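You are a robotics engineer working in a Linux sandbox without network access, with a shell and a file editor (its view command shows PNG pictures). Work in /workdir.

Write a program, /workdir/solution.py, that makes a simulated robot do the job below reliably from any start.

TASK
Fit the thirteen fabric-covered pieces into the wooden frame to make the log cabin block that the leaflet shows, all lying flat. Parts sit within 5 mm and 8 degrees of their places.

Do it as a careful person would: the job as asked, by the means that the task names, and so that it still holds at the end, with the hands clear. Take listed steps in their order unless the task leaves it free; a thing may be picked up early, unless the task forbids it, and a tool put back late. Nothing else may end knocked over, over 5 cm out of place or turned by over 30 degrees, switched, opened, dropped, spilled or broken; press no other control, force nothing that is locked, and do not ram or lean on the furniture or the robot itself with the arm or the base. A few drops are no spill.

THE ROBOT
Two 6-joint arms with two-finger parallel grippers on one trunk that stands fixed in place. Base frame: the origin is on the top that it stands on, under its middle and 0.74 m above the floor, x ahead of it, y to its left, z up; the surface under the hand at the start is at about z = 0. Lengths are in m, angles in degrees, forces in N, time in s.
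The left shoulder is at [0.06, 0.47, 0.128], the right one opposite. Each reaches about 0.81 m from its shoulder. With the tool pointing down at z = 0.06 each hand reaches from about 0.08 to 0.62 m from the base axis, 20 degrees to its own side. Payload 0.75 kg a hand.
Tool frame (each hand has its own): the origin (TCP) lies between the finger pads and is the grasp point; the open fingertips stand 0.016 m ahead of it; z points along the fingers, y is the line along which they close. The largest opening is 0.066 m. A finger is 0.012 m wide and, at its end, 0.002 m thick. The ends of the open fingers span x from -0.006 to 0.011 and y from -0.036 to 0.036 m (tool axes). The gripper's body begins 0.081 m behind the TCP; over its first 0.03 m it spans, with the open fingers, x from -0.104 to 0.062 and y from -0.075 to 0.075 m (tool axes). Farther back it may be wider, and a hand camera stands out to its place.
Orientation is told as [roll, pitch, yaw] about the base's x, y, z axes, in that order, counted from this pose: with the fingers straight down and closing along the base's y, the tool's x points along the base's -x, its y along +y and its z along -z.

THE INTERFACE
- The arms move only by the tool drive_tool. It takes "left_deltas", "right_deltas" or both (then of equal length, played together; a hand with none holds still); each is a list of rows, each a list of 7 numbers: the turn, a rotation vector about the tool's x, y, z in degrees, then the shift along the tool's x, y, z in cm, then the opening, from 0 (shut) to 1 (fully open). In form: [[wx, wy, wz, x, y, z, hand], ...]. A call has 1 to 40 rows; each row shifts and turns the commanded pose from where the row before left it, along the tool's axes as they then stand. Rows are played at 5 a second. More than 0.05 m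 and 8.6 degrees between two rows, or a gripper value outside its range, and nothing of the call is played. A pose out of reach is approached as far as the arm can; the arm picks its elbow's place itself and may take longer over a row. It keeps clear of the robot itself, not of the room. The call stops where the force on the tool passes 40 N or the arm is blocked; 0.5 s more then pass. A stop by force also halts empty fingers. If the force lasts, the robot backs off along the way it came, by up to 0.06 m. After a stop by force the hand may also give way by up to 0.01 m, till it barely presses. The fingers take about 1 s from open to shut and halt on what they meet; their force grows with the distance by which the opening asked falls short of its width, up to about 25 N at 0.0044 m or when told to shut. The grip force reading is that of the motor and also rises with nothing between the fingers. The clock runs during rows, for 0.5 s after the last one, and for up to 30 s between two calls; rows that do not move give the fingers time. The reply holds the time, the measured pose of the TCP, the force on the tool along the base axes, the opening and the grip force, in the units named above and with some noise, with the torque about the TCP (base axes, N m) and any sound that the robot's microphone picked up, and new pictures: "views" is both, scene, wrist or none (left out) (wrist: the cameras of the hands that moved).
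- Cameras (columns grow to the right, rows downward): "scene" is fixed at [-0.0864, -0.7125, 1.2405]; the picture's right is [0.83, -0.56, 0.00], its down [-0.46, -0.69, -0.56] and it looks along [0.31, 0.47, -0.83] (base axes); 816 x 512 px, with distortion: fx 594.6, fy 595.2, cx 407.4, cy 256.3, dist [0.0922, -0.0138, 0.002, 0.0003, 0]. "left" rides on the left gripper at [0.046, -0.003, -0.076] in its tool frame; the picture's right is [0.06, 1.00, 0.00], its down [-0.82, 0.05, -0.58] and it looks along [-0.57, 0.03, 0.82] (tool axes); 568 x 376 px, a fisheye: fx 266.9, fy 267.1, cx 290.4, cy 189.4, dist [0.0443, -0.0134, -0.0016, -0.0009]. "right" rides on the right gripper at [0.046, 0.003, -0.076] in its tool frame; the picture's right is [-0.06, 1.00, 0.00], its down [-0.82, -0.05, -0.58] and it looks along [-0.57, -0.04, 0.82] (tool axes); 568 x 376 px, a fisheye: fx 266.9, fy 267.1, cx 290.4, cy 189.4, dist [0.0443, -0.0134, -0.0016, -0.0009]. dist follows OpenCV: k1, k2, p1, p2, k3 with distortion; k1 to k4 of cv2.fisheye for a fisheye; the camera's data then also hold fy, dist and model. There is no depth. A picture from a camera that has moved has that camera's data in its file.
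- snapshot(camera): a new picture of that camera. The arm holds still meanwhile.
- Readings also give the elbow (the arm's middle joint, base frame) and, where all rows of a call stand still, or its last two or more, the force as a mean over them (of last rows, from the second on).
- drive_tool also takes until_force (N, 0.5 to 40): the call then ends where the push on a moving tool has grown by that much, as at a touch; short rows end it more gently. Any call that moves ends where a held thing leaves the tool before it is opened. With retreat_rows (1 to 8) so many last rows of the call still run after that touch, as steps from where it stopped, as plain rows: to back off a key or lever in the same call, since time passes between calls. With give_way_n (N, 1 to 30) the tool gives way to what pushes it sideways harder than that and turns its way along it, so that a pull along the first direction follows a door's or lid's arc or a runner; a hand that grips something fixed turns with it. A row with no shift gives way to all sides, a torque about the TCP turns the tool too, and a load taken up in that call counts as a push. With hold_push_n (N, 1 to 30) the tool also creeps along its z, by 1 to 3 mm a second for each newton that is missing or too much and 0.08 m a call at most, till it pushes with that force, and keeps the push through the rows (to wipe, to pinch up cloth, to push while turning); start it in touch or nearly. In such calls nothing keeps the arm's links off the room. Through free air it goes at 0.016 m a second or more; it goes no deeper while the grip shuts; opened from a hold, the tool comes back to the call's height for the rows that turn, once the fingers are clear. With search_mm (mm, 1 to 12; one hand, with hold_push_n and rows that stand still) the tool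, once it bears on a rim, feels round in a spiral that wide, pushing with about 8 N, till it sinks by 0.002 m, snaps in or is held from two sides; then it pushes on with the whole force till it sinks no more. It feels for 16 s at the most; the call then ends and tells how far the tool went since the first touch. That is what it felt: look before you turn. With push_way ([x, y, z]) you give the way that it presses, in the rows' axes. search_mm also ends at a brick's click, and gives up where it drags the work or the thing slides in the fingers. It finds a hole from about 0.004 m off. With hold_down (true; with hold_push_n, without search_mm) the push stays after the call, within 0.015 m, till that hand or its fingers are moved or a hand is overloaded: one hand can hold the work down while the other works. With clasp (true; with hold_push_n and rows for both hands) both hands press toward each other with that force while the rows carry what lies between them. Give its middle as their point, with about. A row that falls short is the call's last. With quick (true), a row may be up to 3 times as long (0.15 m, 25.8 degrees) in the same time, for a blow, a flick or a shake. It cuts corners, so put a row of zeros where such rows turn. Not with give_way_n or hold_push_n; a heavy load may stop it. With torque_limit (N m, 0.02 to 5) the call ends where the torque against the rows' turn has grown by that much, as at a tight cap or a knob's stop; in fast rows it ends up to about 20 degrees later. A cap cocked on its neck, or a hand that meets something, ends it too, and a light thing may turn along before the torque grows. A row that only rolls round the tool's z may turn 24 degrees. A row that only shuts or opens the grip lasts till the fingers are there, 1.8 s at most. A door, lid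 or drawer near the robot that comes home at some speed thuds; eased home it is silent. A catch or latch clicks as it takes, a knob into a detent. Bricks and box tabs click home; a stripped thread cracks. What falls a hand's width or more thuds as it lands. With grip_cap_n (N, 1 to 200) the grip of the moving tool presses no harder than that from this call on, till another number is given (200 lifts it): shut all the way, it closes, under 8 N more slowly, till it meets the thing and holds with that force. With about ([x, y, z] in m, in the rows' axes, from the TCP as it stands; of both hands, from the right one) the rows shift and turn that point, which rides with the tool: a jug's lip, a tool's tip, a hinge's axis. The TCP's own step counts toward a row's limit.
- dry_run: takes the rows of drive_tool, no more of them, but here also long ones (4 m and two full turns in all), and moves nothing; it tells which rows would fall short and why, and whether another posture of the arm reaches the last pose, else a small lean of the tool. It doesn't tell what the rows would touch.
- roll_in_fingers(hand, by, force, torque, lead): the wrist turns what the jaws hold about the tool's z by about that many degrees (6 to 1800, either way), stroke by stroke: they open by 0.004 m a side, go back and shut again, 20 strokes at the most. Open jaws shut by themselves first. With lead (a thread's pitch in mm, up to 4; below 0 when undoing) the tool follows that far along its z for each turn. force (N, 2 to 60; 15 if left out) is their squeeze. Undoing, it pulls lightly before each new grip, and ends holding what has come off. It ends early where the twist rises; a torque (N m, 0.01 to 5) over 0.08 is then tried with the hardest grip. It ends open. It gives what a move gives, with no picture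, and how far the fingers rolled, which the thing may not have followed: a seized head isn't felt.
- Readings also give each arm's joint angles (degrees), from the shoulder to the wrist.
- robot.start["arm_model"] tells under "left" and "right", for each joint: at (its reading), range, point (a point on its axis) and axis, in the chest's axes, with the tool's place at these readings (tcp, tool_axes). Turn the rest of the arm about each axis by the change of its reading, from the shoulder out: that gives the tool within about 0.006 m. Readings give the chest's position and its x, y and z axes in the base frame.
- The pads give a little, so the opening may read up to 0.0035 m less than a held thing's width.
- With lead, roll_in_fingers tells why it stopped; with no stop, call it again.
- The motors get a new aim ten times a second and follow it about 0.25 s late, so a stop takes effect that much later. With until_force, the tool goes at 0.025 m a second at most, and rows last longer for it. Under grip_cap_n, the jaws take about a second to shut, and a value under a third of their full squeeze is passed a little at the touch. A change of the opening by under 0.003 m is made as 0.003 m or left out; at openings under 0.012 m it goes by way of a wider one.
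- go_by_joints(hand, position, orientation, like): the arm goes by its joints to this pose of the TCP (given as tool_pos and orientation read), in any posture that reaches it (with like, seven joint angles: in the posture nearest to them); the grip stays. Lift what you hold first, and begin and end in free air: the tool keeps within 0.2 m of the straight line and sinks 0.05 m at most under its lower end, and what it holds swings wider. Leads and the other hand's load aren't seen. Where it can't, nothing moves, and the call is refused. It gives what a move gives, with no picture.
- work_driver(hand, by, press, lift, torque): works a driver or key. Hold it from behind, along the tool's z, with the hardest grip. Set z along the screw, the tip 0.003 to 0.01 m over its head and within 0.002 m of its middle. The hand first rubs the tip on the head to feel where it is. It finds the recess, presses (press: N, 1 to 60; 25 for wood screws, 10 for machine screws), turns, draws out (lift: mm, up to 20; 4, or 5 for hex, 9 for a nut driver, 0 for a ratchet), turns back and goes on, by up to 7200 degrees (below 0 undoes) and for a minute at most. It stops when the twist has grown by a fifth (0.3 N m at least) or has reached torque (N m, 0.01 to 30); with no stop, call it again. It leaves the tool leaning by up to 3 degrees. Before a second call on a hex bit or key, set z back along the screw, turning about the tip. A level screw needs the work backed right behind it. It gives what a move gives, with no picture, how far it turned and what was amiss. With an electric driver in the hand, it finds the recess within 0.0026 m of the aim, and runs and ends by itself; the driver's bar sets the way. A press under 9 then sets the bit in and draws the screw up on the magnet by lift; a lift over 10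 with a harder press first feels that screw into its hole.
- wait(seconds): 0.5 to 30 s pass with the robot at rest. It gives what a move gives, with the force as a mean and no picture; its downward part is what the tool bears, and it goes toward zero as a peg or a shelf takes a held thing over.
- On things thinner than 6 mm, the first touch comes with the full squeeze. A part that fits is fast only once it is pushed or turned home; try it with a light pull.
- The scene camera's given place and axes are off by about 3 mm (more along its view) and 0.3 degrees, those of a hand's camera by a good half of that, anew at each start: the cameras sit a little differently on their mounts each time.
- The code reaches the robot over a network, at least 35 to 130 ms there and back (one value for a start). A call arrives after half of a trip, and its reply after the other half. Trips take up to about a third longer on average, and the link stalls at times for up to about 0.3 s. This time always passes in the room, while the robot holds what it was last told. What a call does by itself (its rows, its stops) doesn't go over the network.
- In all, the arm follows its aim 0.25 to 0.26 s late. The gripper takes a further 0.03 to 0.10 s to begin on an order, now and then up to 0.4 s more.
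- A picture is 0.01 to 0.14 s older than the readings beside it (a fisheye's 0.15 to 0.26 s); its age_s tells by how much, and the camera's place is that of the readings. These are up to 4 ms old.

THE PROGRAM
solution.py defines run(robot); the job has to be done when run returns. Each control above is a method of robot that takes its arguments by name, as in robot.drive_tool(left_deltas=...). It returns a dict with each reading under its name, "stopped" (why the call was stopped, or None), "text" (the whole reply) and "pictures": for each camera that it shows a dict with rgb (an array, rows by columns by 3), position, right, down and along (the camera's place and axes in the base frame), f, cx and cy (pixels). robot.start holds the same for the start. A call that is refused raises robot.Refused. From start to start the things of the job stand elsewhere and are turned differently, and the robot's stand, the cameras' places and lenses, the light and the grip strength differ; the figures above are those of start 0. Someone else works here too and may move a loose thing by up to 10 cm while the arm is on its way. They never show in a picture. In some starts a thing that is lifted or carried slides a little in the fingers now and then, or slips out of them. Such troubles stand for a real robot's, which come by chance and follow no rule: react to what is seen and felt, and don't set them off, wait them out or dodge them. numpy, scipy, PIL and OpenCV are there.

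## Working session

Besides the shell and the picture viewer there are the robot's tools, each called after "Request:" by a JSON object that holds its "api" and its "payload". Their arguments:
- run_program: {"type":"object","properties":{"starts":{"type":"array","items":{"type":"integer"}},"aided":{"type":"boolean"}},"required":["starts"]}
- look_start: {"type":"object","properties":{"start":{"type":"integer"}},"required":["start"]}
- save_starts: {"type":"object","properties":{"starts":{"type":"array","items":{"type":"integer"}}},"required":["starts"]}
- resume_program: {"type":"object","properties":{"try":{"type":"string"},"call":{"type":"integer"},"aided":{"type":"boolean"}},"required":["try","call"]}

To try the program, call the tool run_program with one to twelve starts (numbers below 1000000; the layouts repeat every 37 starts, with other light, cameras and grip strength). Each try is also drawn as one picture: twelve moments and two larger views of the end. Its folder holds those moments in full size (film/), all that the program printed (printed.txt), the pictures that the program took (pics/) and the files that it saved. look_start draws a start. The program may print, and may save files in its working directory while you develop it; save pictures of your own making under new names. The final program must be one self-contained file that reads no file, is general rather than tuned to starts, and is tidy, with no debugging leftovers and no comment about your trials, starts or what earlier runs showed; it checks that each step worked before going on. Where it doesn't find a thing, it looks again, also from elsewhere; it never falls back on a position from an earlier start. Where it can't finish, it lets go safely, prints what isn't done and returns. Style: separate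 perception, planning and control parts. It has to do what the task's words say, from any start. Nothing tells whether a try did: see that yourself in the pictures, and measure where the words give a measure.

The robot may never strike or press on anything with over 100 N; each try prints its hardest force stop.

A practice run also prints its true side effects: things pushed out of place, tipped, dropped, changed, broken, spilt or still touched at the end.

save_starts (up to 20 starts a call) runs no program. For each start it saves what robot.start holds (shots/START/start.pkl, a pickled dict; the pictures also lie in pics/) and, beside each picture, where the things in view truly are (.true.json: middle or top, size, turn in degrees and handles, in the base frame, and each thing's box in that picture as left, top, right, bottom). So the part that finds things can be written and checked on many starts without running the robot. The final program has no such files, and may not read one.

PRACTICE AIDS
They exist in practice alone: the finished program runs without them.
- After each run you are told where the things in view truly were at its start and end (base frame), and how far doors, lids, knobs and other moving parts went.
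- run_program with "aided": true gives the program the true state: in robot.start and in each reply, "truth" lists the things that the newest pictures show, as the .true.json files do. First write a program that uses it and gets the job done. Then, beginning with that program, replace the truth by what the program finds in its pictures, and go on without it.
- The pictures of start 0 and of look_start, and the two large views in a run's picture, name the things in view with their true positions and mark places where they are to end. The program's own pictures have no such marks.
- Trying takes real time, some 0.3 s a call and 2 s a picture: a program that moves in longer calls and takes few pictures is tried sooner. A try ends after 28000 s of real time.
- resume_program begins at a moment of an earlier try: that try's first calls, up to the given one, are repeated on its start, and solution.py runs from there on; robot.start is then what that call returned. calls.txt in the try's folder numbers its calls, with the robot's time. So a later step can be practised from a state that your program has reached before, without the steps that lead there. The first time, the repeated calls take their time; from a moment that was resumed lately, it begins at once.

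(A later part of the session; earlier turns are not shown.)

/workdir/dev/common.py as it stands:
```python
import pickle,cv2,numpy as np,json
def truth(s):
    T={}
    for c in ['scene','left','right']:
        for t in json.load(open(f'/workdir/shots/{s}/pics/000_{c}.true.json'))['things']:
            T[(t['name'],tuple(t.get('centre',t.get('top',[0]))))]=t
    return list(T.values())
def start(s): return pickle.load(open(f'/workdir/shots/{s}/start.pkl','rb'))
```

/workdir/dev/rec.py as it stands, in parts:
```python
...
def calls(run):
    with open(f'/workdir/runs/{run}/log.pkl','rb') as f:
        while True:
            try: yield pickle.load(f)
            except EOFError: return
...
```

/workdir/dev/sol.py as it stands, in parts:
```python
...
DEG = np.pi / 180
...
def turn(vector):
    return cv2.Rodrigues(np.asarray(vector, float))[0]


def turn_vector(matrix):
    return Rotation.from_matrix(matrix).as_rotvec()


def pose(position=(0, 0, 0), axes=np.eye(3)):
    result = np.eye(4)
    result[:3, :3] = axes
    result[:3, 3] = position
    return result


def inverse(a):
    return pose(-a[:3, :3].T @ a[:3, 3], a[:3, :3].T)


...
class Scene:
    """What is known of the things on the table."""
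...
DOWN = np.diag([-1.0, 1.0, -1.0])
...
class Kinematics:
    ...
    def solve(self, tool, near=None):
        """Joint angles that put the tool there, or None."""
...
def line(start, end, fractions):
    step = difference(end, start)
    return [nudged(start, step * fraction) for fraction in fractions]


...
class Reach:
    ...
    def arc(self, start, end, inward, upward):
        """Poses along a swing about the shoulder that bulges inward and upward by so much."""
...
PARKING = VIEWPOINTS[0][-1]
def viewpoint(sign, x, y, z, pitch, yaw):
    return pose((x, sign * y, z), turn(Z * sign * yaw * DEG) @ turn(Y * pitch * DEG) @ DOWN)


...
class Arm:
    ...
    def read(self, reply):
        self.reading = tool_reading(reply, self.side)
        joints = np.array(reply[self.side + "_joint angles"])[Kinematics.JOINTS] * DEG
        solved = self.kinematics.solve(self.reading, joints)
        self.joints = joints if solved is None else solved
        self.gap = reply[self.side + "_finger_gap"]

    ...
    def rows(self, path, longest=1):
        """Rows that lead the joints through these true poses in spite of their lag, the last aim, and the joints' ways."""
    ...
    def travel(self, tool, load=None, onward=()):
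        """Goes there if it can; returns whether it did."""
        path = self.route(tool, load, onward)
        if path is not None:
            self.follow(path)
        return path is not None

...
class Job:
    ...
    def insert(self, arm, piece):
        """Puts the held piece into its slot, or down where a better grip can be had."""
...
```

Request:
{"api": "run_program", "payload": {"starts": [37,42,50,62,59,67,56,39,43,72], "aided": true}}

```text
start 37: the program ran to its end; ended at 1140 s after 1075 calls; force stops 0; side effects: none; picture: runs/012_start37/film.png
truly, at the start (base frame, m): block frame middle [0.35, -0.04, 0.01], turned -90.0 degrees; fabric square middle [0.393, 0.299, 0.016], turned 6.0 degrees; fabric square middle [0.031, -0.108, 0.01], turned -37.0 degrees; short fabric log middle [0.512, 0.351, 0.01], turned 5.0 degrees; short fabric log middle [0.312, -0.407, 0.016], turned -90.0 degrees; short fabric log middle [0.344, 0.365, 0.015], turned -83.0 degrees; short fabric log middle [0.361, -0.221, 0.016], turned -88.0 degrees; long fabric log middle [0.252, -0.478, 0.014], turned -94.0 degrees; long fabric log middle [0.213, -0.284, 0.014], turned -120.0 degrees; long fabric log middle [0.437, -0.318, 0.016], turned -15.0 degrees; long fabric log middle [0.197, 0.144, 0.01], turned -51.0 degrees; long fabric log middle [0.312, -0.273, 0.016], turned -90.0 degrees; long fabric log middle [0.505, 0.292, 0.013], turned -169.0 degrees; long fabric log middle [0.352, 0.169, 0.016], turned -45.0 degrees; large design board middle [0.34, -0.315, 0.003], turned -90.0 degrees; small design board middle [0.358, 0.23, 0.003], turned -85.0 degrees
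truly, at the end (base frame, m): block frame middle [0.35, -0.038, 0.01], turned -91.0 degrees; fabric square middle [0.393, 0.299, 0.016], turned 6.0 degrees; fabric square middle [0.031, -0.108, 0.01], turned -37.0 degrees; short fabric log middle [0.325, -0.049, 0.02], turned -91.0 degrees; short fabric log middle [0.338, -0.011, 0.02], turned 179.0 degrees; short fabric log middle [0.377, -0.037, 0.02], turned 89.0 degrees; short fabric log middle [0.35, -0.088, 0.02], turned -1.0 degrees; long fabric log middle [0.3, -0.05, 0.02], turned -91.0 degrees; long fabric log middle [0.339, 0.013, 0.02], turned -1.0 degrees; long fabric log middle [0.401, -0.037, 0.02], turned 89.0 degrees; long fabric log middle [0.35, -0.113, 0.02], turned 179.0 degrees; long fabric log middle [0.275, -0.049, 0.02], turned -91.0 degrees; long fabric log middle [0.339, 0.038, 0.02], turned 179.0 degrees; long fabric log middle [0.426, -0.039, 0.02], turned -91.0 degrees; large design board middle [0.34, -0.315, 0.003], turned -90.0 degrees; yellow t-shirt middle [0.521, -0.622, -0.001], its own corners (two of the hem, then the upper outer ends) [[0.289, -0.459, 0.002], [0.289, -0.792, 0.002], [0.633, -0.804, -0.087], [0.636, -0.373, 0.003]], the middle of its top edge [0.724, -0.625, 0.002], 100% lying open

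start 42: the program ran to its end; ended at 689 s after 663 calls; force stops 0; side effects: none; picture: runs/012_start42/film.png
truly, at the start (base frame, m): block frame middle [0.33, 0.06, 0.01], turned -90.0 degrees; fabric square middle [0.095, -0.014, 0.01], turned 133.0 degrees; fabric square middle [0.469, -0.033, 0.01], turned 122.0 degrees; short fabric log middle [0.449, 0.266, 0.013], turned 143.0 degrees; short fabric log middle [0.312, -0.307, 0.016], turned -90.0 degrees; short fabric log middle [0.221, 0.367, 0.013], turned 179.0 degrees; short fabric log middle [0.465, -0.21, 0.015], turned 162.0 degrees; long fabric log middle [0.233, -0.098, 0.016], turned -17.0 degrees; long fabric log middle [0.147, -0.146, 0.01], turned -84.0 degrees; long fabric log middle [0.368, -0.27, 0.016], turned -90.0 degrees; long fabric log middle [0.107, 0.282, 0.01], turned 147.0 degrees; long fabric log middle [0.312, -0.173, 0.016], turned -90.0 degrees; long fabric log middle [0.334, 0.237, 0.016], turned -150.0 degrees; long fabric log middle [0.33, 0.536, 0.01], turned -148.0 degrees; large design board middle [0.34, -0.215, 0.003], turned -90.0 degrees; small design board middle [0.34, 0.335, 0.003], turned -90.0 degrees
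truly, at the end (base frame, m): block frame middle [0.33, 0.059, 0.01], turned -90.0 degrees; fabric square middle [0.095, -0.014, 0.01], turned 133.0 degrees; fabric square middle [0.469, -0.033, 0.01], turned 122.0 degrees; short fabric log middle [0.449, 0.266, 0.013], turned 143.0 degrees; short fabric log middle [0.312, -0.307, 0.016], turned -90.0 degrees; short fabric log middle [0.221, 0.367, 0.013], turned 179.0 degrees; short fabric log middle [0.465, -0.21, 0.015], turned 162.0 degrees; long fabric log middle [0.233, -0.098, 0.016], turned -17.0 degrees; long fabric log middle [0.147, -0.146, 0.01], turned -84.0 degrees; long fabric log middle [0.368, -0.27, 0.016], turned -90.0 degrees; long fabric log middle [0.035, 0.32, 0.01], turned 147.0 degrees; long fabric log middle [0.256, 0.047, 0.02], turned -90.0 degrees; long fabric log middle [0.318, 0.135, 0.02], turned 180.0 degrees; long fabric log middle [0.406, 0.059, 0.02], turned 90.0 degrees; small design board middle [0.34, 0.335, 0.003], turned -90.0 degrees; yellow t-shirt middle [0.521, -0.522, -0.001], its own corners (two of the hem, then the upper outer ends) [[0.289, -0.359, 0.002], [0.289, -0.692, 0.002], [0.633, -0.704, -0.087], [0.636, -0.273, 0.003]], the middle of its top edge [0.724, -0.525, 0.002], 100% lying open

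start 50: the program ran to its end; ended at 370 s after 257 calls; force stops 0; side effects: cabin log8 is still touched; picture: runs/012_start50/film.png
truly, at the start (base frame, m): block frame middle [0.348, 0.069, 0.01], turned -84.0 degrees; fabric square middle [0.197, 0.089, 0.01], turned 154.0 degrees; fabric square middle [0.461, -0.095, 0.014], turned 112.0 degrees; short fabric log middle [0.175, 0.223, 0.01], turned -159.0 degrees; short fabric log middle [0.319, -0.3, 0.016], turned -88.0 degrees; short fabric log middle [0.326, 0.513, 0.013], turned 94.0 degrees; short fabric log middle [0.44, -0.188, 0.016], turned -152.0 degrees; long fabric log middle [0.238, -0.289, 0.016], turned -154.0 degrees; long fabric log middle [0.088, -0.161, 0.01], turned -42.0 degrees; long fabric log middle [0.373, -0.26, 0.016], turned -88.0 degrees; long fabric log middle [0.515, 0.399, 0.01], turned 29.0 degrees; long fabric log middle [0.314, -0.165, 0.016], turned -88.0 degrees; long fabric log middle [0.394, 0.314, 0.016], turned -84.0 degrees; long fabric log middle [0.299, 0.351, 0.016], turned 109.0 degrees; large design board middle [0.343, -0.206, 0.003], turned -88.0 degrees; small design board middle [0.334, 0.35, 0.003], turned -84.0 degrees
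truly, at the end (base frame, m): block frame middle [0.349, 0.067, 0.01], turned -84.0 degrees; fabric square middle [0.197, 0.089, 0.01], turned 154.0 degrees; fabric square middle [0.461, -0.095, 0.014], turned 112.0 degrees; short fabric log middle [0.175, 0.223, 0.01], turned -159.0 degrees; short fabric log middle [0.319, -0.3, 0.016], turned -88.0 degrees; short fabric log middle [0.326, 0.513, 0.013], turned 94.0 degrees; short fabric log middle [0.44, -0.188, 0.016], turned -152.0 degrees; long fabric log middle [0.238, -0.289, 0.016], turned -154.0 degrees; long fabric log middle [0.088, -0.161, 0.01], turned -42.0 degrees; long fabric log middle [0.4, 0.075, 0.036], turned -84.0 degrees; long fabric log middle [0.357, -0.008, 0.02], turned 6.0 degrees; long fabric log middle [0.275, 0.047, 0.02], turned -84.0 degrees; long fabric log middle [0.33, 0.141, 0.02], turned -174.0 degrees; long fabric log middle [0.424, 0.075, 0.02], turned 96.0 degrees; log cabin leaflet middle [0.602, 0.05, 0.133], turned -93.0 degrees; small design board middle [0.334, 0.35, 0.003], turned -84.0 degrees

start 62: the program ran to its end; ended at 1299 s after 1132 calls; force stops 0; side effects: none; picture: runs/012_start62/film.png
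truly, at the start (base frame, m): block frame middle [0.298, 0.116, 0.01], turned -90.0 degrees; fabric square middle [0.398, 0.257, 0.01], turned 106.0 degrees; fabric square middle [0.271, -0.021, 0.013], turned -119.0 degrees; short fabric log middle [0.189, 0.645, 0.01], turned -150.0 degrees; short fabric log middle [0.245, -0.143, 0.016], turned 167.0 degrees; short fabric log middle [0.328, 0.308, 0.016], turned 163.0 degrees; short fabric log middle [0.345, -0.05, 0.016], turned 83.0 degrees; long fabric log middle [0.163, -0.261, 0.015], turned 30.0 degrees; long fabric log middle [0.065, -0.129, 0.01], turned -66.0 degrees; long fabric log middle [0.311, -0.22, 0.016], turned -92.0 degrees; long fabric log middle [0.463, 0.478, 0.01], turned 77.0 degrees; long fabric log middle [0.434, -0.133, 0.014], turned 178.0 degrees; long fabric log middle [0.188, 0.398, 0.01], turned 90.0 degrees; long fabric log middle [0.234, 0.415, 0.016], turned -90.0 degrees; yellow t-shirt middle [0.471, -0.472, -0.001], its own corners (two of the hem, then the upper outer ends) [[0.24, -0.308, 0.002], [0.24, -0.642, 0.002], [0.584, -0.654, -0.087], [0.586, -0.223, 0.003]], the middle of its top edge [0.674, -0.475, 0.002], 100% lying open; small design board middle [0.29, 0.385, 0.003], turned -90.0 degrees
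truly, at the end (base frame, m): block frame middle [0.299, 0.115, 0.01], turned -90.0 degrees; fabric square middle [0.398, 0.257, 0.01], turned 106.0 degrees; fabric square middle [0.271, -0.021, 0.013], turned -119.0 degrees; short fabric log middle [0.189, 0.645, 0.01], turned -150.0 degrees; short fabric log middle [0.245, -0.143, 0.016], turned 167.0 degrees; short fabric log middle [0.328, 0.308, 0.016], turned 163.0 degrees; short fabric log middle [0.345, -0.05, 0.016], turned 83.0 degrees; long fabric log middle [0.163, -0.261, 0.015], turned 30.0 degrees; long fabric log middle [0.065, -0.129, 0.01], turned -66.0 degrees; long fabric log middle [0.311, -0.22, 0.016], turned -92.0 degrees; long fabric log middle [0.463, 0.478, 0.01], turned 77.0 degrees; long fabric log middle [0.434, -0.133, 0.014], turned 178.0 degrees; long fabric log middle [0.188, 0.398, 0.01], turned 90.0 degrees; long fabric log middle [0.374, 0.115, 0.02], turned 90.0 degrees; small design board middle [0.29, 0.385, 0.003], turned -90.0 degrees; yellow t-shirt middle [0.471, -0.472, -0.001], its own corners (two of the hem, then the upper outer ends) [[0.24, -0.308, 0.002], [0.24, -0.642, 0.002], [0.584, -0.654, -0.087], [0.586, -0.223, 0.003]], the middle of its top edge [0.674, -0.475, 0.002], 100% lying open

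start 59: the program ran to its end; ended at 596 s after 674 calls; force stops 0; side effects: none; picture: runs/012_start59/film.png
truly, at the start (base frame, m): block frame middle [0.338, 0.013, 0.01], turned -91.0 degrees; fabric square middle [0.474, 0.199, 0.01], turned 160.0 degrees; fabric square middle [0.408, -0.261, 0.016], turned -13.0 degrees; short fabric log middle [0.184, 0.238, 0.01], turned -19.0 degrees; short fabric log middle [0.312, -0.357, 0.016], turned -90.0 degrees; short fabric log middle [0.344, 0.16, 0.016], turned 3.0 degrees; short fabric log middle [0.464, -0.147, 0.014], turned -134.0 degrees; long fabric log middle [0.221, -0.336, 0.015], turned 170.0 degrees; long fabric log middle [0.187, -0.153, 0.013], turned -38.0 degrees; long fabric log middle [0.368, -0.32, 0.016], turned -90.0 degrees; long fabric log middle [0.296, 0.376, 0.016], turned -81.0 degrees; long fabric log middle [0.312, -0.223, 0.016], turned -90.0 degrees; long fabric log middle [0.527, 0.373, 0.01], turned 96.0 degrees; long fabric log middle [0.116, 0.332, 0.01], turned -147.0 degrees; large design board middle [0.34, -0.265, 0.003], turned -90.0 degrees; small design board middle [0.34, 0.285, 0.003], turned -90.0 degrees
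truly, at the end (base frame, m): block frame middle [0.338, 0.013, 0.01], turned -91.0 degrees; fabric square middle [0.474, 0.199, 0.01], turned 160.0 degrees; fabric square middle [0.408, -0.261, 0.016], turned -13.0 degrees; short fabric log middle [0.184, 0.238, 0.01], turned -19.0 degrees; short fabric log middle [0.312, -0.357, 0.016], turned -90.0 degrees; short fabric log middle [0.344, 0.16, 0.016], turned 3.0 degrees; short fabric log middle [0.464, -0.147, 0.014], turned -134.0 degrees; long fabric log middle [0.221, -0.336, 0.015], turned 170.0 degrees; long fabric log middle [0.187, -0.153, 0.013], turned -38.0 degrees; long fabric log middle [0.368, -0.32, 0.016], turned -90.0 degrees; long fabric log middle [0.296, 0.376, 0.016], turned -81.0 degrees; long fabric log middle [0.312, -0.223, 0.016], turned -90.0 degrees; long fabric log middle [0.527, 0.373, 0.01], turned 96.0 degrees; long fabric log middle [0.116, 0.332, 0.01], turned -147.0 degrees; large design board middle [0.34, -0.265, 0.003], turned -90.0 degrees; small design board middle [0.34, 0.285, 0.003], turned -90.0 degrees

start 67: the program ran to its end; ended at 972 s after 947 calls; force stops 0; side effects: none; picture: runs/012_start67/film.png
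truly, at the start (base frame, m): block frame middle [0.348, -0.036, 0.01], turned -91.0 degrees; fabric square middle [0.117, 0.291, 0.01], turned 33.0 degrees; fabric square middle [0.42, -0.177, 0.014], turned -25.0 degrees; short fabric log middle [0.156, 0.15, 0.01], turned 127.0 degrees; short fabric log middle [0.423, -0.249, 0.016], turned -177.0 degrees; short fabric log middle [0.32, 0.498, 0.01], turned 51.0 degrees; short fabric log middle [0.413, -0.302, 0.016], turned -7.0 degrees; long fabric log middle [0.258, -0.414, 0.016], turned -91.0 degrees; long fabric log middle [0.132, -0.174, 0.01], turned -117.0 degrees; long fabric log middle [0.48, -0.286, 0.01], turned -87.0 degrees; long fabric log middle [0.481, 0.317, 0.01], turned -73.0 degrees; long fabric log middle [0.326, -0.266, 0.016], turned 108.0 degrees; long fabric log middle [0.475, 0.208, 0.014], turned -3.0 degrees; long fabric log middle [0.3, 0.207, 0.016], turned -125.0 degrees; small design board middle [0.34, 0.235, 0.003], turned -90.0 degrees; large design board middle [0.34, -0.315, 0.003], turned -90.0 degrees
truly, at the end (base frame, m): block frame middle [0.349, -0.036, 0.01], turned -91.0 degrees; fabric square middle [0.117, 0.291, 0.01], turned 33.0 degrees; fabric square middle [0.42, -0.177, 0.014], turned -25.0 degrees; short fabric log middle [0.156, 0.15, 0.01], turned 127.0 degrees; short fabric log middle [0.423, -0.249, 0.016], turned -177.0 degrees; short fabric log middle [0.32, 0.498, 0.01], turned 51.0 degrees; short fabric log middle [0.413, -0.302, 0.016], turned -7.0 degrees; long fabric log middle [0.258, -0.414, 0.016], turned -91.0 degrees; long fabric log middle [0.132, -0.174, 0.01], turned -117.0 degrees; long fabric log middle [0.399, -0.036, 0.02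], turned -91.0 degrees; long fabric log middle [0.348, -0.111, 0.02], turned 179.0 degrees; long fabric log middle [0.273, -0.046, 0.02], turned 89.0 degrees; long fabric log middle [0.338, 0.04, 0.02], turned 179.0 degrees; long fabric log middle [0.424, -0.037, 0.02], turned 89.0 degrees; large design board middle [0.34, -0.315, 0.003], turned -90.0 degrees; small design board middle [0.34, 0.235, 0.003], turned -90.0 degrees

start 56: the program ran to its end; ended at 697 s after 765 calls; force stops 0; side effects: none; picture: runs/012_start56/film.png
truly, at the start (base frame, m): block frame middle [0.311, -0.035, 0.01], turned -85.0 degrees; fabric square middle [0.459, 0.053, 0.01], turned 123.0 degrees; fabric square middle [0.464, -0.12, 0.01], turned 122.0 degrees; short fabric log middle [0.382, 0.309, 0.016], turned -89.0 degrees; short fabric log middle [0.497, -0.304, 0.013], turned 44.0 degrees; short fabric log middle [0.282, 0.136, 0.016], turned 169.0 degrees; short fabric log middle [0.422, -0.21, 0.016], turned 47.0 degrees; long fabric log middle [0.246, -0.368, 0.015], turned 42.0 degrees; long fabric log middle [0.23, -0.23, 0.015], turned 177.0 degrees; long fabric log middle [0.393, -0.37, 0.016], turned -87.0 degrees; long fabric log middle [0.318, 0.355, 0.016], turned 92.0 degrees; long fabric log middle [0.333, -0.276, 0.016], turned -87.0 degrees; long fabric log middle [0.551, 0.267, 0.01], turned 32.0 degrees; long fabric log middle [0.221, 0.283, 0.015], turned 123.0 degrees; small design board middle [0.323, 0.245, 0.003], turned -87.0 degrees; large design board middle [0.363, -0.316, 0.003], turned -87.0 degrees
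truly, at the end (base frame, m): block frame middle [0.312, -0.035, 0.01], turned -85.0 degrees; fabric square middle [0.459, 0.053, 0.01], turned 123.0 degrees; fabric square middle [0.464, -0.12, 0.01], turned 122.0 degrees; short fabric log middle [0.382, 0.309, 0.016], turned -89.0 degrees; short fabric log middle [0.497, -0.304, 0.013], turned 44.0 degrees; short fabric log middle [0.282, 0.136, 0.016], turned 169.0 degrees; short fabric log middle [0.422, -0.21, 0.016], turned 47.0 degrees; long fabric log middle [0.246, -0.368, 0.015], turned 42.0 degrees; long fabric log middle [0.23, -0.23, 0.015], turned 177.0 degrees; long fabric log middle [0.393, -0.37, 0.016], turned -87.0 degrees; long fabric log middle [0.171, 0.072, 0.01], turned -120.0 degrees; long fabric log middle [0.238, -0.054, 0.02], turned -85.0 degrees; long fabric log middle [0.293, 0.039, 0.02], turned -175.0 degrees; long fabric log middle [0.387, -0.029, 0.02], turned 95.0 degrees; large design board middle [0.363, -0.316, 0.003], turned -87.0 degrees; small design board middle [0.323, 0.245, 0.003], turned -87.0 degrees

start 39: the program ran to its end; ended at 1143 s after 1152 calls; force stops 0; side effects: none; picture: runs/012_start39/film.png
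truly, at the start (base frame, m): block frame middle [0.298, -0.002, 0.01], turned -92.0 degrees; fabric square middle [0.413, 0.296, 0.01], turned -19.0 degrees; fabric square middle [0.307, 0.153, 0.013], turned -96.0 degrees; short fabric log middle [0.218, 0.401, 0.016], turned -22.0 degrees; short fabric log middle [0.262, -0.357, 0.016], turned -90.0 degrees; short fabric log middle [0.204, 0.316, 0.016], turned -71.0 degrees; short fabric log middle [0.318, -0.185, 0.016], turned -90.0 degrees; long fabric log middle [0.008, -0.287, 0.01], turned -88.0 degrees; long fabric log middle [0.172, -0.216, 0.015], turned 116.0 degrees; long fabric log middle [0.426, -0.222, 0.01], turned 94.0 degrees; long fabric log middle [0.157, 0.167, 0.01], turned 95.0 degrees; long fabric log middle [0.262, -0.223, 0.016], turned -90.0 degrees; long fabric log middle [0.281, 0.241, 0.016], turned -8.0 degrees; long fabric log middle [0.467, 0.435, 0.01], turned -118.0 degrees; small design board middle [0.283, 0.294, 0.003], turned -88.0 degrees; large design board middle [0.29, -0.265, 0.003], turned -90.0 degrees
truly, at the end (base frame, m): block frame middle [0.299, -0.003, 0.01], turned -93.0 degrees; fabric square middle [0.413, 0.296, 0.01], turned -19.0 degrees; fabric square middle [0.307, 0.153, 0.013], turned -96.0 degrees; short fabric log middle [0.218, 0.401, 0.016], turned -22.0 degrees; short fabric log middle [0.262, -0.357, 0.016], turned -90.0 degrees; short fabric log middle [0.204, 0.316, 0.016], turned -71.0 degrees; short fabric log middle [0.318, -0.185, 0.016], turned -90.0 degrees; long fabric log middle [0.008, -0.287, 0.01], turned -88.0 degrees; long fabric log middle [0.289, 0.048, 0.02], turned -3.0 degrees; long fabric log middle [0.349, -0.005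, 0.02], turned 87.0 degrees; long fabric log middle [0.295, -0.078, 0.02], turned 177.0 degrees; long fabric log middle [0.223, -0.012, 0.02], turned -93.0 degrees; long fabric log middle [0.29, 0.073, 0.02], turned -3.0 degrees; long fabric log middle [0.374, -0.006, 0.02], turned 87.0 degrees; small design board middle [0.283, 0.294, 0.003], turned -88.0 degrees; yellow t-shirt middle [0.471, -0.572, -0.001], its own corners (two of the hem, then the upper outer ends) [[0.239, -0.409, 0.002], [0.239, -0.742, 0.002], [0.583, -0.754, -0.087], [0.586, -0.323, 0.003]], the middle of its top edge [0.674, -0.575, 0.002], 100% lying open

start 43: the program ran to its end; ended at 942 s after 967 calls; force stops 0; side effects: none; picture: runs/012_start43/film.png
truly, at the start (base frame, m): block frame middle [0.28, 0.06, 0.01], turned -90.0 degrees; fabric square middle [0.427, 0.138, 0.01], turned 19.0 degrees; fabric square middle [0.358, -0.105, 0.016], turned 100.0 degrees; short fabric log middle [0.387, 0.446, 0.016], turned -141.0 degrees; short fabric log middle [0.262, -0.307, 0.016], turned -90.0 degrees; short fabric log middle [0.118, 0.187, 0.01], turned 24.0 degrees; short fabric log middle [0.318, -0.135, 0.016], turned -90.0 degrees; long fabric log middle [0.169, -0.227, 0.015], turned 2.0 degrees; long fabric log middle [0.093, -0.081, 0.01], turned -89.0 degrees; long fabric log middle [0.4, -0.201, 0.016], turned 52.0 degrees; long fabric log middle [0.323, 0.384, 0.016], turned -96.0 degrees; long fabric log middle [0.262, -0.173, 0.016], turned -90.0 degrees; long fabric log middle [0.421, 0.267, 0.014], turned 112.0 degrees; long fabric log middle [0.196, 0.368, 0.013], turned 59.0 degrees; small design board middle [0.317, 0.33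, 0.003], turned -96.0 degrees; large design board middle [0.29, -0.215, 0.003], turned -90.0 degrees
truly, at the end (base frame, m): block frame middle [0.28, 0.059, 0.01], turned -90.0 degrees; fabric square middle [0.427, 0.138, 0.01], turned 19.0 degrees; fabric square middle [0.358, -0.105, 0.016], turned 100.0 degrees; short fabric log middle [0.387, 0.446, 0.016], turned -141.0 degrees; short fabric log middle [0.262, -0.307, 0.016], turned -90.0 degrees; short fabric log middle [0.118, 0.187, 0.01], turned 24.0 degrees; short fabric log middle [0.318, -0.135, 0.016], turned -90.0 degrees; long fabric log middle [0.169, -0.227, 0.015], turned 2.0 degrees; long fabric log middle [0.093, -0.081, 0.01], turned -89.0 degrees; long fabric log middle [0.33, 0.059, 0.02], turned 90.0 degrees; long fabric log middle [0.28, -0.013, 0.022], turned -3.0 degrees; long fabric log middle [0.205, 0.046, 0.02], turned -90.0 degrees; long fabric log middle [0.269, 0.134, 0.02], turned 180.0 degrees; long fabric log middle [0.355, 0.059, 0.02], turned -90.0 degrees; small design board middle [0.317, 0.33, 0.003], turned -96.0 degrees; yellow t-shirt middle [0.471, -0.522, -0.001], its own corners (two of the hem, then the upper outer ends) [[0.239, -0.359, 0.002], [0.239, -0.692, 0.002], [0.583, -0.704, -0.087], [0.586, -0.273, 0.003]], the middle of its top edge [0.674, -0.525, 0.002], 100% lying open

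start 72: the program ran to its end; ended at 548 s after 351 calls; force stops 0; side effects: none; picture: runs/012_start72/film.png
truly, at the start (base frame, m): block frame middle [0.33, 0.06, 0.01], turned -90.0 degrees; fabric square middle [0.231, 0.346, 0.01], turned 175.0 degrees; fabric square middle [0.45, -0.169, 0.016], turned 42.0 degrees; short fabric log middle [0.546, 0.335, 0.01], turned 90.0 degrees; short fabric log middle [0.464, -0.232, 0.016], turned 12.0 degrees; short fabric log middle [0.439, 0.427, 0.016], turned 81.0 degrees; short fabric log middle [0.469, -0.063, 0.013], turned 93.0 degrees; long fabric log middle [0.083, -0.088, 0.01], turned 22.0 degrees; long fabric log middle [0.223, -0.372, 0.01], turned -58.0 degrees; long fabric log middle [0.383, -0.265, 0.016], turned -88.0 degrees; long fabric log middle [0.457, 0.311, 0.015], turned 27.0 degrees; long fabric log middle [0.323, -0.17, 0.016], turned -88.0 degrees; long fabric log middle [0.178, 0.232, 0.01], turned 91.0 degrees; long fabric log middle [0.303, 0.371, 0.016], turned -94.0 degrees; large design board middle [0.352, -0.211, 0.003], turned -88.0 degrees; small design board middle [0.357, 0.337, 0.003], turned -94.0 degrees
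truly, at the end (base frame, m): block frame middle [0.331, 0.062, 0.01], turned -91.0 degrees; fabric square middle [0.231, 0.346, 0.01], turned 175.0 degrees; fabric square middle [0.45, -0.169, 0.016], turned 42.0 degrees; short fabric log middle [0.546, 0.335, 0.01], turned 90.0 degrees; short fabric log middle [0.464, -0.232, 0.016], turned 12.0 degrees; short fabric log middle [0.439, 0.427, 0.016], turned 81.0 degrees; short fabric log middle [0.469, -0.063, 0.013], turned 93.0 degrees; long fabric log middle [0.083, -0.088, 0.01], turned 22.0 degrees; long fabric log middle [0.223, -0.372, 0.01], turned -58.0 degrees; long fabric log middle [0.383, -0.265, 0.016], turned -88.0 degrees; long fabric log middle [0.33, 0.002, 0.022], turned 178.0 degrees; long fabric log middle [0.255, 0.051, 0.02], turned -91.0 degrees; long fabric log middle [0.32, 0.138, 0.02], turned 179.0 degrees; long fabric log middle [0.406, 0.06, 0.02], turned 89.0 degrees; small design board middle [0.357, 0.337, 0.003], turned -94.0 degrees; yellow t-shirt middle [0.521, -0.522, -0.001], its own corners (two of the hem, then the upper outer ends) [[0.289, -0.359, 0.002], [0.289, -0.692, 0.002], [0.633, -0.704, -0.087], [0.636, -0.273, 0.003]], the middle of its top edge [0.724, -0.525, 0.002], 100% lying open
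```

```bash
cd /workdir && cat > dev/sumr.py <<'E'
import sys,glob,re,itertools
for d in sorted(glob.glob('/workdir/runs/%s*'%sys.argv[1])):
    try: L=open(d+'/notes.txt').read().splitlines()
    except FileNotFoundError: continue
    ev=[]
    for l in L:
        w=l.split()
        if w[2]=='trouble': ev.append((re.sub(r'-cell piece| piece=|why=','',' '+' '.join(w[3:]))[:90],w[0]))
        elif w[2]=='result':
            m=[float(x) for x in re.findall(r'-?\d+\.\d*',l.split('misfit')[1])]
            ev.append((w[3][6:8]+w[4][0]+('' if max(m)<3 else '!%s'%m),w[0]))
        elif w[2] in('put','pressed','survey'): ev.append((w[2],w[0]))
        elif w[2]=='inside':
            m=[float(x) for x in re.findall(r'-?\d+\.\d*',l.split('misfit')[1].split('rims')[0])];ev.append(('i' if m[0]<3 and max(m[1:])<12 else 'i%s'%[round(x) for x in m],w[0]))
    out=[]
    for k,g in itertools.groupby(ev,key=lambda e:e[0]):
        g=list(g);out.append(k+('x%d'%len(g) if len(g)>1 else '')+('@'+g[0][1] if len(k)>8 else ''))
    print(d.split('/')[-1],L[-1].split()[1],' '.join(out));print()
E
python3 dev/sumr.py 012
```

```text
012_start37 t1128 survey i bl7 blue 6 the fingers did not shut on its sides@90 blue 6 it is not where it was expected@97 survey i bl6 i pi6 i pi5 i pu5 i pu4 i ye4 i ye3 i[1, 12, 12]@413 te3 i te2 i wh2 white 1 no arm reaches it@544 survey white 1 no arm reaches it@624 survey white 1 no arm reaches it@708 survey white 1 it is not where it was expected@749 survey white 1 no arm reaches it@827 survey white 1 no arm reaches it@911 survey white 1 no arm reaches it@991 survey white 1 no arm reaches it@1075

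012_start39 t1119 survey i bl7 i bl6 i pi6 i[5, 9, 10]x2@183 pressed pi5![4.6, -1.2, -1.8]@226 pink 5 there is no place to put it down@299 pink 5 it is not where it was expected@365 survey i pi5 i pu5 i[2, 13, 10]@507 pu4 yellow 4 no arm reaches it@562 survey yellow 4 no arm reaches it@648 survey yellow 4 no arm reaches it@732 survey yellow 4 no arm reaches it@816 survey yellow 4 no arm reaches it@900 survey yellow 4 no arm reaches it@984 survey yellow 4 no arm reaches it@1068 survey yellow 4 no arm reaches it@1152

012_start42 t659 survey i bl7 i bl6 i pi6 pink 5 the fingers did not shut on its sides@152 pink 5 it is not where it was expected@159 survey pink 5 no arm reaches it@243 survey pink 5 no arm reaches it@327 survey pink 5 no arm reaches it@411 survey pink 5 no arm reaches it@495 survey pink 5 no arm reaches it@579 survey pink 5 no arm reaches it@663

012_start43 t923 survey i bl7 i bl6 i pi6 i[4, 9, 10]@211 pressed pi5![3.3, 2.4, 1.8]@229 i[3, 8, 9]@256 pressed pi5![2.5, 2.2, 4.5]@280 pi5![3.0, 1.2, 1.4]@289 i pu5 purple 4 no arm reaches it@379 survey purple 4 no arm reaches it@463 survey purple 4 no arm reaches it@547 survey purple 4 no arm reaches it@631 survey purple 4 no arm reaches it@715 survey purple 4 no arm reaches it@799 survey purple 4 no arm reaches it@883 survey purple 4 no arm reaches it@967

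012_start50 t370 survey i bl7 i bl6 i[3, 18, -3]@149 i pi6 i[5, 12, 11]@204 i pi5 i[2, 15, 18]@257 purple 5 out of reachx8@257

012_start56 t671 survey i bl7 i bl6 i pi6 pink 5 fell short@185 put pink 5 no arm reaches it@261 survey pink 5 no arm reaches it@345 survey pink 5 no arm reaches it@429 survey pink 5 no arm reaches it@513 survey pink 5 no arm reaches it@597 survey pink 5 no arm reaches it@681 survey pink 5 no arm reaches it@765

012_start59 t565 survey blue 7 no arm reaches it@86 survey blue 7 no arm reaches it@170 survey blue 7 no arm reaches it@254 survey blue 7 no arm reaches it@338 survey blue 7 no arm reaches it@422 survey blue 7 no arm reaches it@506 survey blue 7 no arm reaches it@590 survey blue 7 no arm reaches it@674

012_start62 t1295 survey i bl7 blue 6 no arm reaches it@180 survey blue 6 no arm reaches it@316 survey blue 6 no arm reaches it@452 survey blue 6 no arm reaches it@588 survey blue 6 no arm reaches it@724 survey blue 6 no arm reaches it@860 survey blue 6 no arm reaches it@996 survey blue 6 no arm reaches it@1132

012_start67 t952 survey put bl7![219.7, -8.7, -9.6]@55 i pressed bl7 i bl6 i pi6 put pi5![216.2, -6.9, -6.6]@221 i pi5 i pressed pu5 purple 4 no arm reaches it@357 survey purple 4 no arm reaches it@443 survey purple 4 no arm reaches it@527 survey purple 4 no arm reaches it@611 survey purple 4 no arm reaches it@695 survey purple 4 no arm reaches it@779 survey purple 4 no arm reaches it@863 survey purple 4 no arm reaches it@947

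012_start72 t534 survey i bl7 i bl6 i pi6 i[6, 9, 10]x2@184 put pi5![216.1, -9.4, -9.9]@218 i[4, 10, 10]@247 pressed pi5![10.2, 4.4, 0.8]@272 pink 5 the fingers did not shut on its sidesx6@285
```

```bash
cd /workdir/dev && cat > t23.py <<'E'
import rec,sys,collections,re
for run,a,b in [('012_start37',497,545),('012_start39',512,563),('012_start42',195,243),('012_start43',331,380),('012_start56',213,261),('012_start59',38,87),('012_start62',90,180),('012_start67',309,357)]:
    C=collections.Counter();ex={}
    for n,(name,kw,r) in enumerate(rec.calls(run)):
        if n>b: break
        if n>a and name=='dry_run':
            t=r if isinstance(r,str) else r['text'];k=list(kw)[0][:4]+' '+re.sub(r'[-\d.]+','#',t)[:60];C[k]+=1;ex.setdefault(k,(n,len(list(kw.values())[0]),t))
    print(run)
    for k,c in C.most_common(3): print('  ',c,k[:4],ex[k][0],ex[k][1],ex[k][2][:520].replace('\n',' / '))
E
python3 t23.py
```

```text
012_start37
   14 righ 500 12 right hand would fall short: row 7, 8, 9, 10, 11, 12 (row 7: the arm would meet the robot's body; short by 0.012 m and 1.0 degrees; no clear posture reaches the last pose from here; it does with the tool turned by [-1.0, 14.0, 4.0] degrees about the base axes)
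   13 righ 498 12 right hand would fall short: row 8, 9, 10, 11, 12 (row 8: the arm would meet the robot's body; short by 0.042 m and 3.0 degrees; no clear posture reaches the last pose from here; it does with the tool turned by [-1.0, 14.0, 4.0] degrees about the base axes)
   8 righ 509 14 right hand would fall short: row 8, 9, 10, 11, 12, 13, 14 (row 8: the arm would meet the robot's body; short by 0.031 m and 8.0 degrees; no clear posture reaches the last pose from here; it does with the tool turned by [-4.0, 28.0, 11.0] degrees about the base axes)
012_start39
   45 righ 515 12 right hand would fall short: row 3, 4, 5, 6, 7, 8, 9, 10, 11, 12 (row 3: the arm would meet the robot's body; short by 0.02 m and 3.0 degrees; no clear posture reaches the last pose from here; it does with the tool turned by [-1.0, 30.0, 0.0] degrees about the base axes)
   3 righ 547 11 right hand would fall short: row 3, 4, 5, 6, 7, 8, 9, 10, 11 (row 3: the arm would meet the robot's body; short by 0.033 m and 6.0 degrees; no clear posture reaches the last pose from here; it does with the tool turned by [-1.0, 30.0, 0.0] degrees about the base axes)
   1 righ 563 19 every row is in reach
012_start42
   19 left 200 10 left hand would fall short: row 5, 6, 7, 8, 9, 10 (row 5: the arm would meet the robot's body; short by 0.029 m and 3.0 degrees; no clear posture reaches the last pose from here)
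   16 left 196 16 left hand would fall short: row 10, 11, 12, 13, 14, 15, 16 (row 10: the arm would meet the robot's body; short by 0.037 m and 19.0 degrees; no clear posture reaches the last pose from here)
   5 left 218 11 left hand would fall short: row 7, 8, 9, 10, 11 (row 7: the arm would meet the robot's body; short by 0.027 m and 3.0 degrees; no clear posture reaches the last pose from here; it does with the tool turned by [15.0, 26.0, 0.0] degrees about the base axes)
012_start43
   22 left 336 14 left hand would fall short: row 12, 13, 14 (row 12: the arm would meet the robot's body; short by 0.042 m and 1.0 degrees; no clear posture reaches the last pose from here; it does with the tool turned by [0.0, 15.0, -2.0] degrees about the base axes)
   9 left 332 14 left hand would fall short: row 11, 12, 13, 14 (row 11: the arm would meet the robot's body; short by 0.004 m and 0.0 degrees; no clear posture reaches the last pose from here; it does with the tool turned by [-10.0, 11.0, 3.0] degrees about the base axes)
   8 righ 352 11 right hand would fall short: row 9, 10, 11 (row 9: the arm would meet the robot's body; short by 0.042 m and 1.0 degrees; no clear posture reaches the last pose from here; it does with the tool turned by [0.0, 15.0, 4.0] degrees about the base axes)
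012_start56
   48 righ 214 13 right hand would fall short: row 11, 12, 13 (row 11: the arm would meet the robot's body; short by 0.029 m and 0.0 degrees; no clear posture reaches the last pose from here; it does with the tool turned by [8.0, 13.0, 0.0] degrees about the base axes)
012_start59
   21 left 46 13 left hand would fall short: row 11, 12, 13 (row 11: the arm would meet the robot's body; short by 0.004 m and 0.0 degrees; no clear posture reaches the last pose from here; it does with the tool turned by [26.0, 15.0, -3.0] degrees about the base axes)
   14 left 39 18 left hand would fall short: row 9, 10, 11, 12, 13, 14, 15, 16, 17, 18 (row 9: the arm would meet the robot's body; short by 0.015 m and 1.0 degrees; no clear posture reaches the last pose from here; it does with the tool turned by [13.0, 8.0, 3.0] degrees about the base axes)
   7 left 48 10 left hand would fall short: row 6, 7, 8, 9, 10 (row 6: the arm would meet the robot's body; short by 0.02 m and 2.0 degrees; no clear posture reaches the last pose from here; it does with the tool turned by [26.0, 15.0, -3.0] degrees about the base axes)
012_start62
   22 left 137 17 left hand would fall short: row 12, 13, 14, 15, 16, 17 (row 12: the arm would meet the robot's body; short by 0.022 m and 0.0 degrees; no clear posture reaches the last pose from here)
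   18 left 133 15 left hand would fall short: row 13, 14, 15 (row 13: the arm would meet the robot's body; short by 0.006 m and 0.0 degrees; no clear posture reaches the last pose from here)
   8 left 161 15 left hand would fall short: row 14, 15 (row 14: the arm would meet the robot's body; short by 0.057 m and 2.0 degrees; no clear posture reaches the last pose from here)
012_start67
   16 righ 310 17 right hand would fall short: row 7, 8, 9, 10, 11, 12, 13, 14, 15, 16, 17 (row 7: the arm would meet the robot's body; short by 0.027 m and 6.0 degrees; no clear posture reaches the last pose from here; it does with the tool turned by [-13.0, 7.0, 0.0] degrees about the base axes)
   13 righ 314 17 right hand would fall short: row 8, 9, 10, 11 (row 8: the arm would meet the robot's body; short by 0.031 m and 7.0 degrees; another posture of the arm reaches the last pose)
   7 righ 316 18 right hand would fall short: row 8, 9, 10, 11, 12 (row 8: the arm would meet the robot's body; short by 0.004 m and 1.0 degrees; another posture of the arm reaches the last pose)
```

```bash
cd /workdir/dev && python3 - <<'E'
from common import *
st=start(0)
print([k for k in st]);print(st['arm_model']['left'])
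E
rm -f ../v/a.jpg; python3 - <<'E'
import cv2,numpy as np
a=cv2.imread('/workdir/shots/0/pics/000_scene.png');b=cv2.imread('/workdir/shots/2/pics/000_scene.png')
cv2.imwrite('/workdir/v/a.jpg',np.hstack([cv2.resize(x[20:512,0:500],None,fx=1.6,fy=1.6,interpolation=cv2.INTER_CUBIC) for x in (a,b)]))
E
```

```text
['stopped', 'text', 'clock', 'left_tool_pos', 'left_orientation', 'left_force', 'left_moment', 'left_finger_gap', 'left_gripper_force', 'left_joint angles', 'left_elbow', 'right_tool_pos', 'right_orientation', 'right_force', 'right_moment', 'right_finger_gap', 'right_gripper_force', 'right_joint angles', 'right_elbow', 'chest position', 'chest axes', 'pictures', 'arm_model']
{'at': [50.94, 11.31, 0.0, 73.85, 0.0, 96.12, 50.55], 'range': [[-175.0, 175.0], [-104.0, 70.0], [0.0, 0.0], [2.0, 178.0], [-175.0, 175.0], [-105.0, 126.0], [-175.0, 175.0]], 'point': [[0.06, 0.47, -0.048], [0.06, 0.47, 0.0], [0.06, 0.47, 0.0], [0.1339, 0.379, 0.2825], [0.2595, 0.2242, 0.2994], [0.3222, 0.1469, 0.3079], [0.3208, 0.1487, 0.2032]], 'axis': [[0.0, 0.0, -1.0], [0.7765, 0.6302, 0.0], [0.0, 0.0, 0.0], [0.7765, 0.6302, 0.0], [-0.6279, 0.7737, -0.0845], [0.7765, 0.6302, -0.0001], [0.0141, -0.0172, 0.9998]], 'slides': [False, False, False, False, False, False, False], 'tcp': [0.3195, 0.1503, 0.1082], 'tool_axes': [[-0.9999, 0.0058, 0.0134], [0.006, 0.9998, 0.0171], [-0.0133, 0.0172, -0.9998]]}
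```

View /workdir/v/a.jpg

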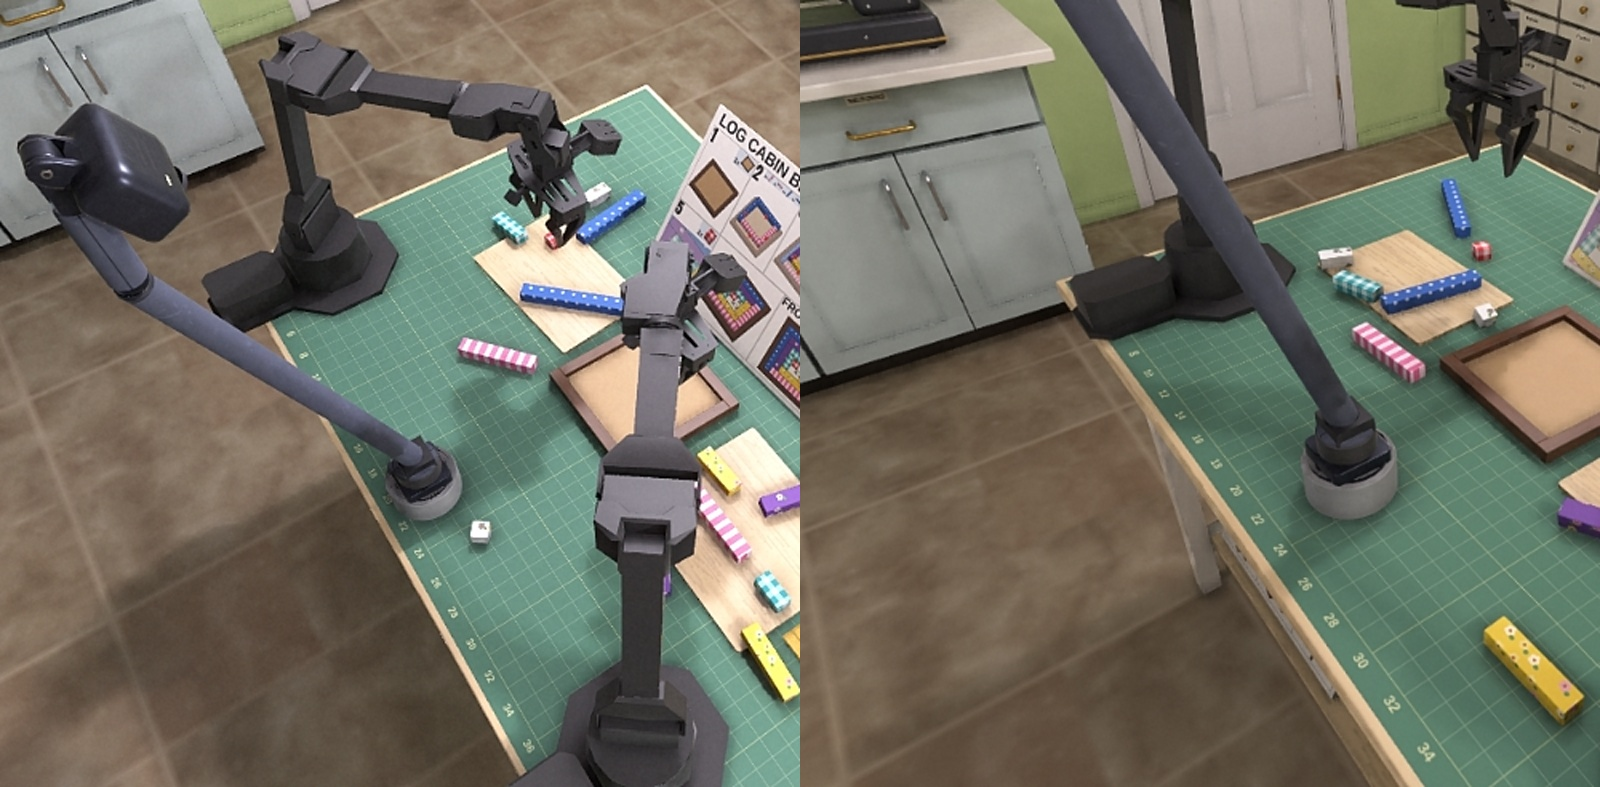

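```bash
cd /workdir/dev && cat > exp_body.py <<'E'
from sol import *
import pickle,time,re
def run(robot,N=900):
    sc=Scene();arms={s:Arm(robot,s,sc) for s in('left','right')}
    rng=np.random.default_rng(int(abs(robot.start['left_tool_pos'][0]*1e4+robot.start['right_tool_pos'][1]*1e6)))
    for s,a in arms.items(): a.friction.state[:]=0
    side='left' if rng.random()<.5 else 'right';other=arms['right' if side=='left' else 'left']
    other.travel(viewpoint(other.kinematics.sign,*PARKING))
    a=arms[side];K=a.kinematics;sg=K.sign;out=[]
    while len(out)<N:
        mast=rng.random()<.5;c=np.array([0,0,0.]) if mast else np.array([.06,sg*.47,0])
        b=rng.uniform(-40,110)*DEG if mast else rng.uniform(-125,75)*DEG
        u=np.array([np.cos(b),sg*np.sin(b),0]);ang=rng.uniform(0,2*np.pi)
        R=turn(np.array([np.cos(ang),np.sin(ang),0])*rng.uniform(0,45)*DEG)@turn(Z*rng.uniform(-np.pi,np.pi))@DOWN
        if rng.random()<.7:
            z=rng.choice([.02,.02,.05,.09,.15]);p0=c+u*.31+Z*z;p1=c+u*.03+Z*z
        else:
            r=rng.uniform(.09,.22);p0=c+u*r+Z*.25;p1=c+u*r+Z*.01
        A,B=pose(p0,R),pose(p1,R)
        path=a.reach.arc(a.tool,A,0,0);path=path[::-1][::len(path)//10+1][::-1];n0=len(path)
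        path+=line(A,B,np.arange(1,15)/14);J=[];j=a.joints
        for t in path:
            j=K.solve(t,j)
            if j is None or (j<K.limits[:,0]+DEG).any() or (j>K.limits[:,1]-DEG).any() or j[2]<20*DEG: break
            J.append(j)
        if len(J)<n0+4: continue
        path=path[:len(J)];rows=[];aim=a.aim
        for t in path:
            l=inverse(aim)@t;rows.append([*(turn_vector(l[:3,:3])/DEG).tolist(),*(l[:3,3]*100).tolist(),.55]);aim=t
        try: text=robot.dry_run(**{side+'_deltas':rows})['text']
        except robot.Refused as e: text='refused '+str(e)
        out.append(dict(side=side,mast=mast,n0=n0,path=path,J=J,text=text))
    pickle.dump(out,open('body.pkl','wb'))
E
cat > ../solution.py <<'E'
import sys; sys.path.insert(0,'/workdir/dev')
import exp_body
def run(robot): exp_body.run(robot)
E
python3 - <<'E'
import sys;sys.path.insert(0,'/workdir/dev')
import exp_body,common,os,time
class R:
    start=common.start(0)
    class Refused(Exception): pass
    def dry_run(s,**k): return dict(text='every row is in reach')
    def drive_tool(s,**k): return s.start
os.chdir('/tmp');t=time.time();exp_body.run(R(),20);print(time.time()-t)
E
```

```text
0.3737807273864746
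```

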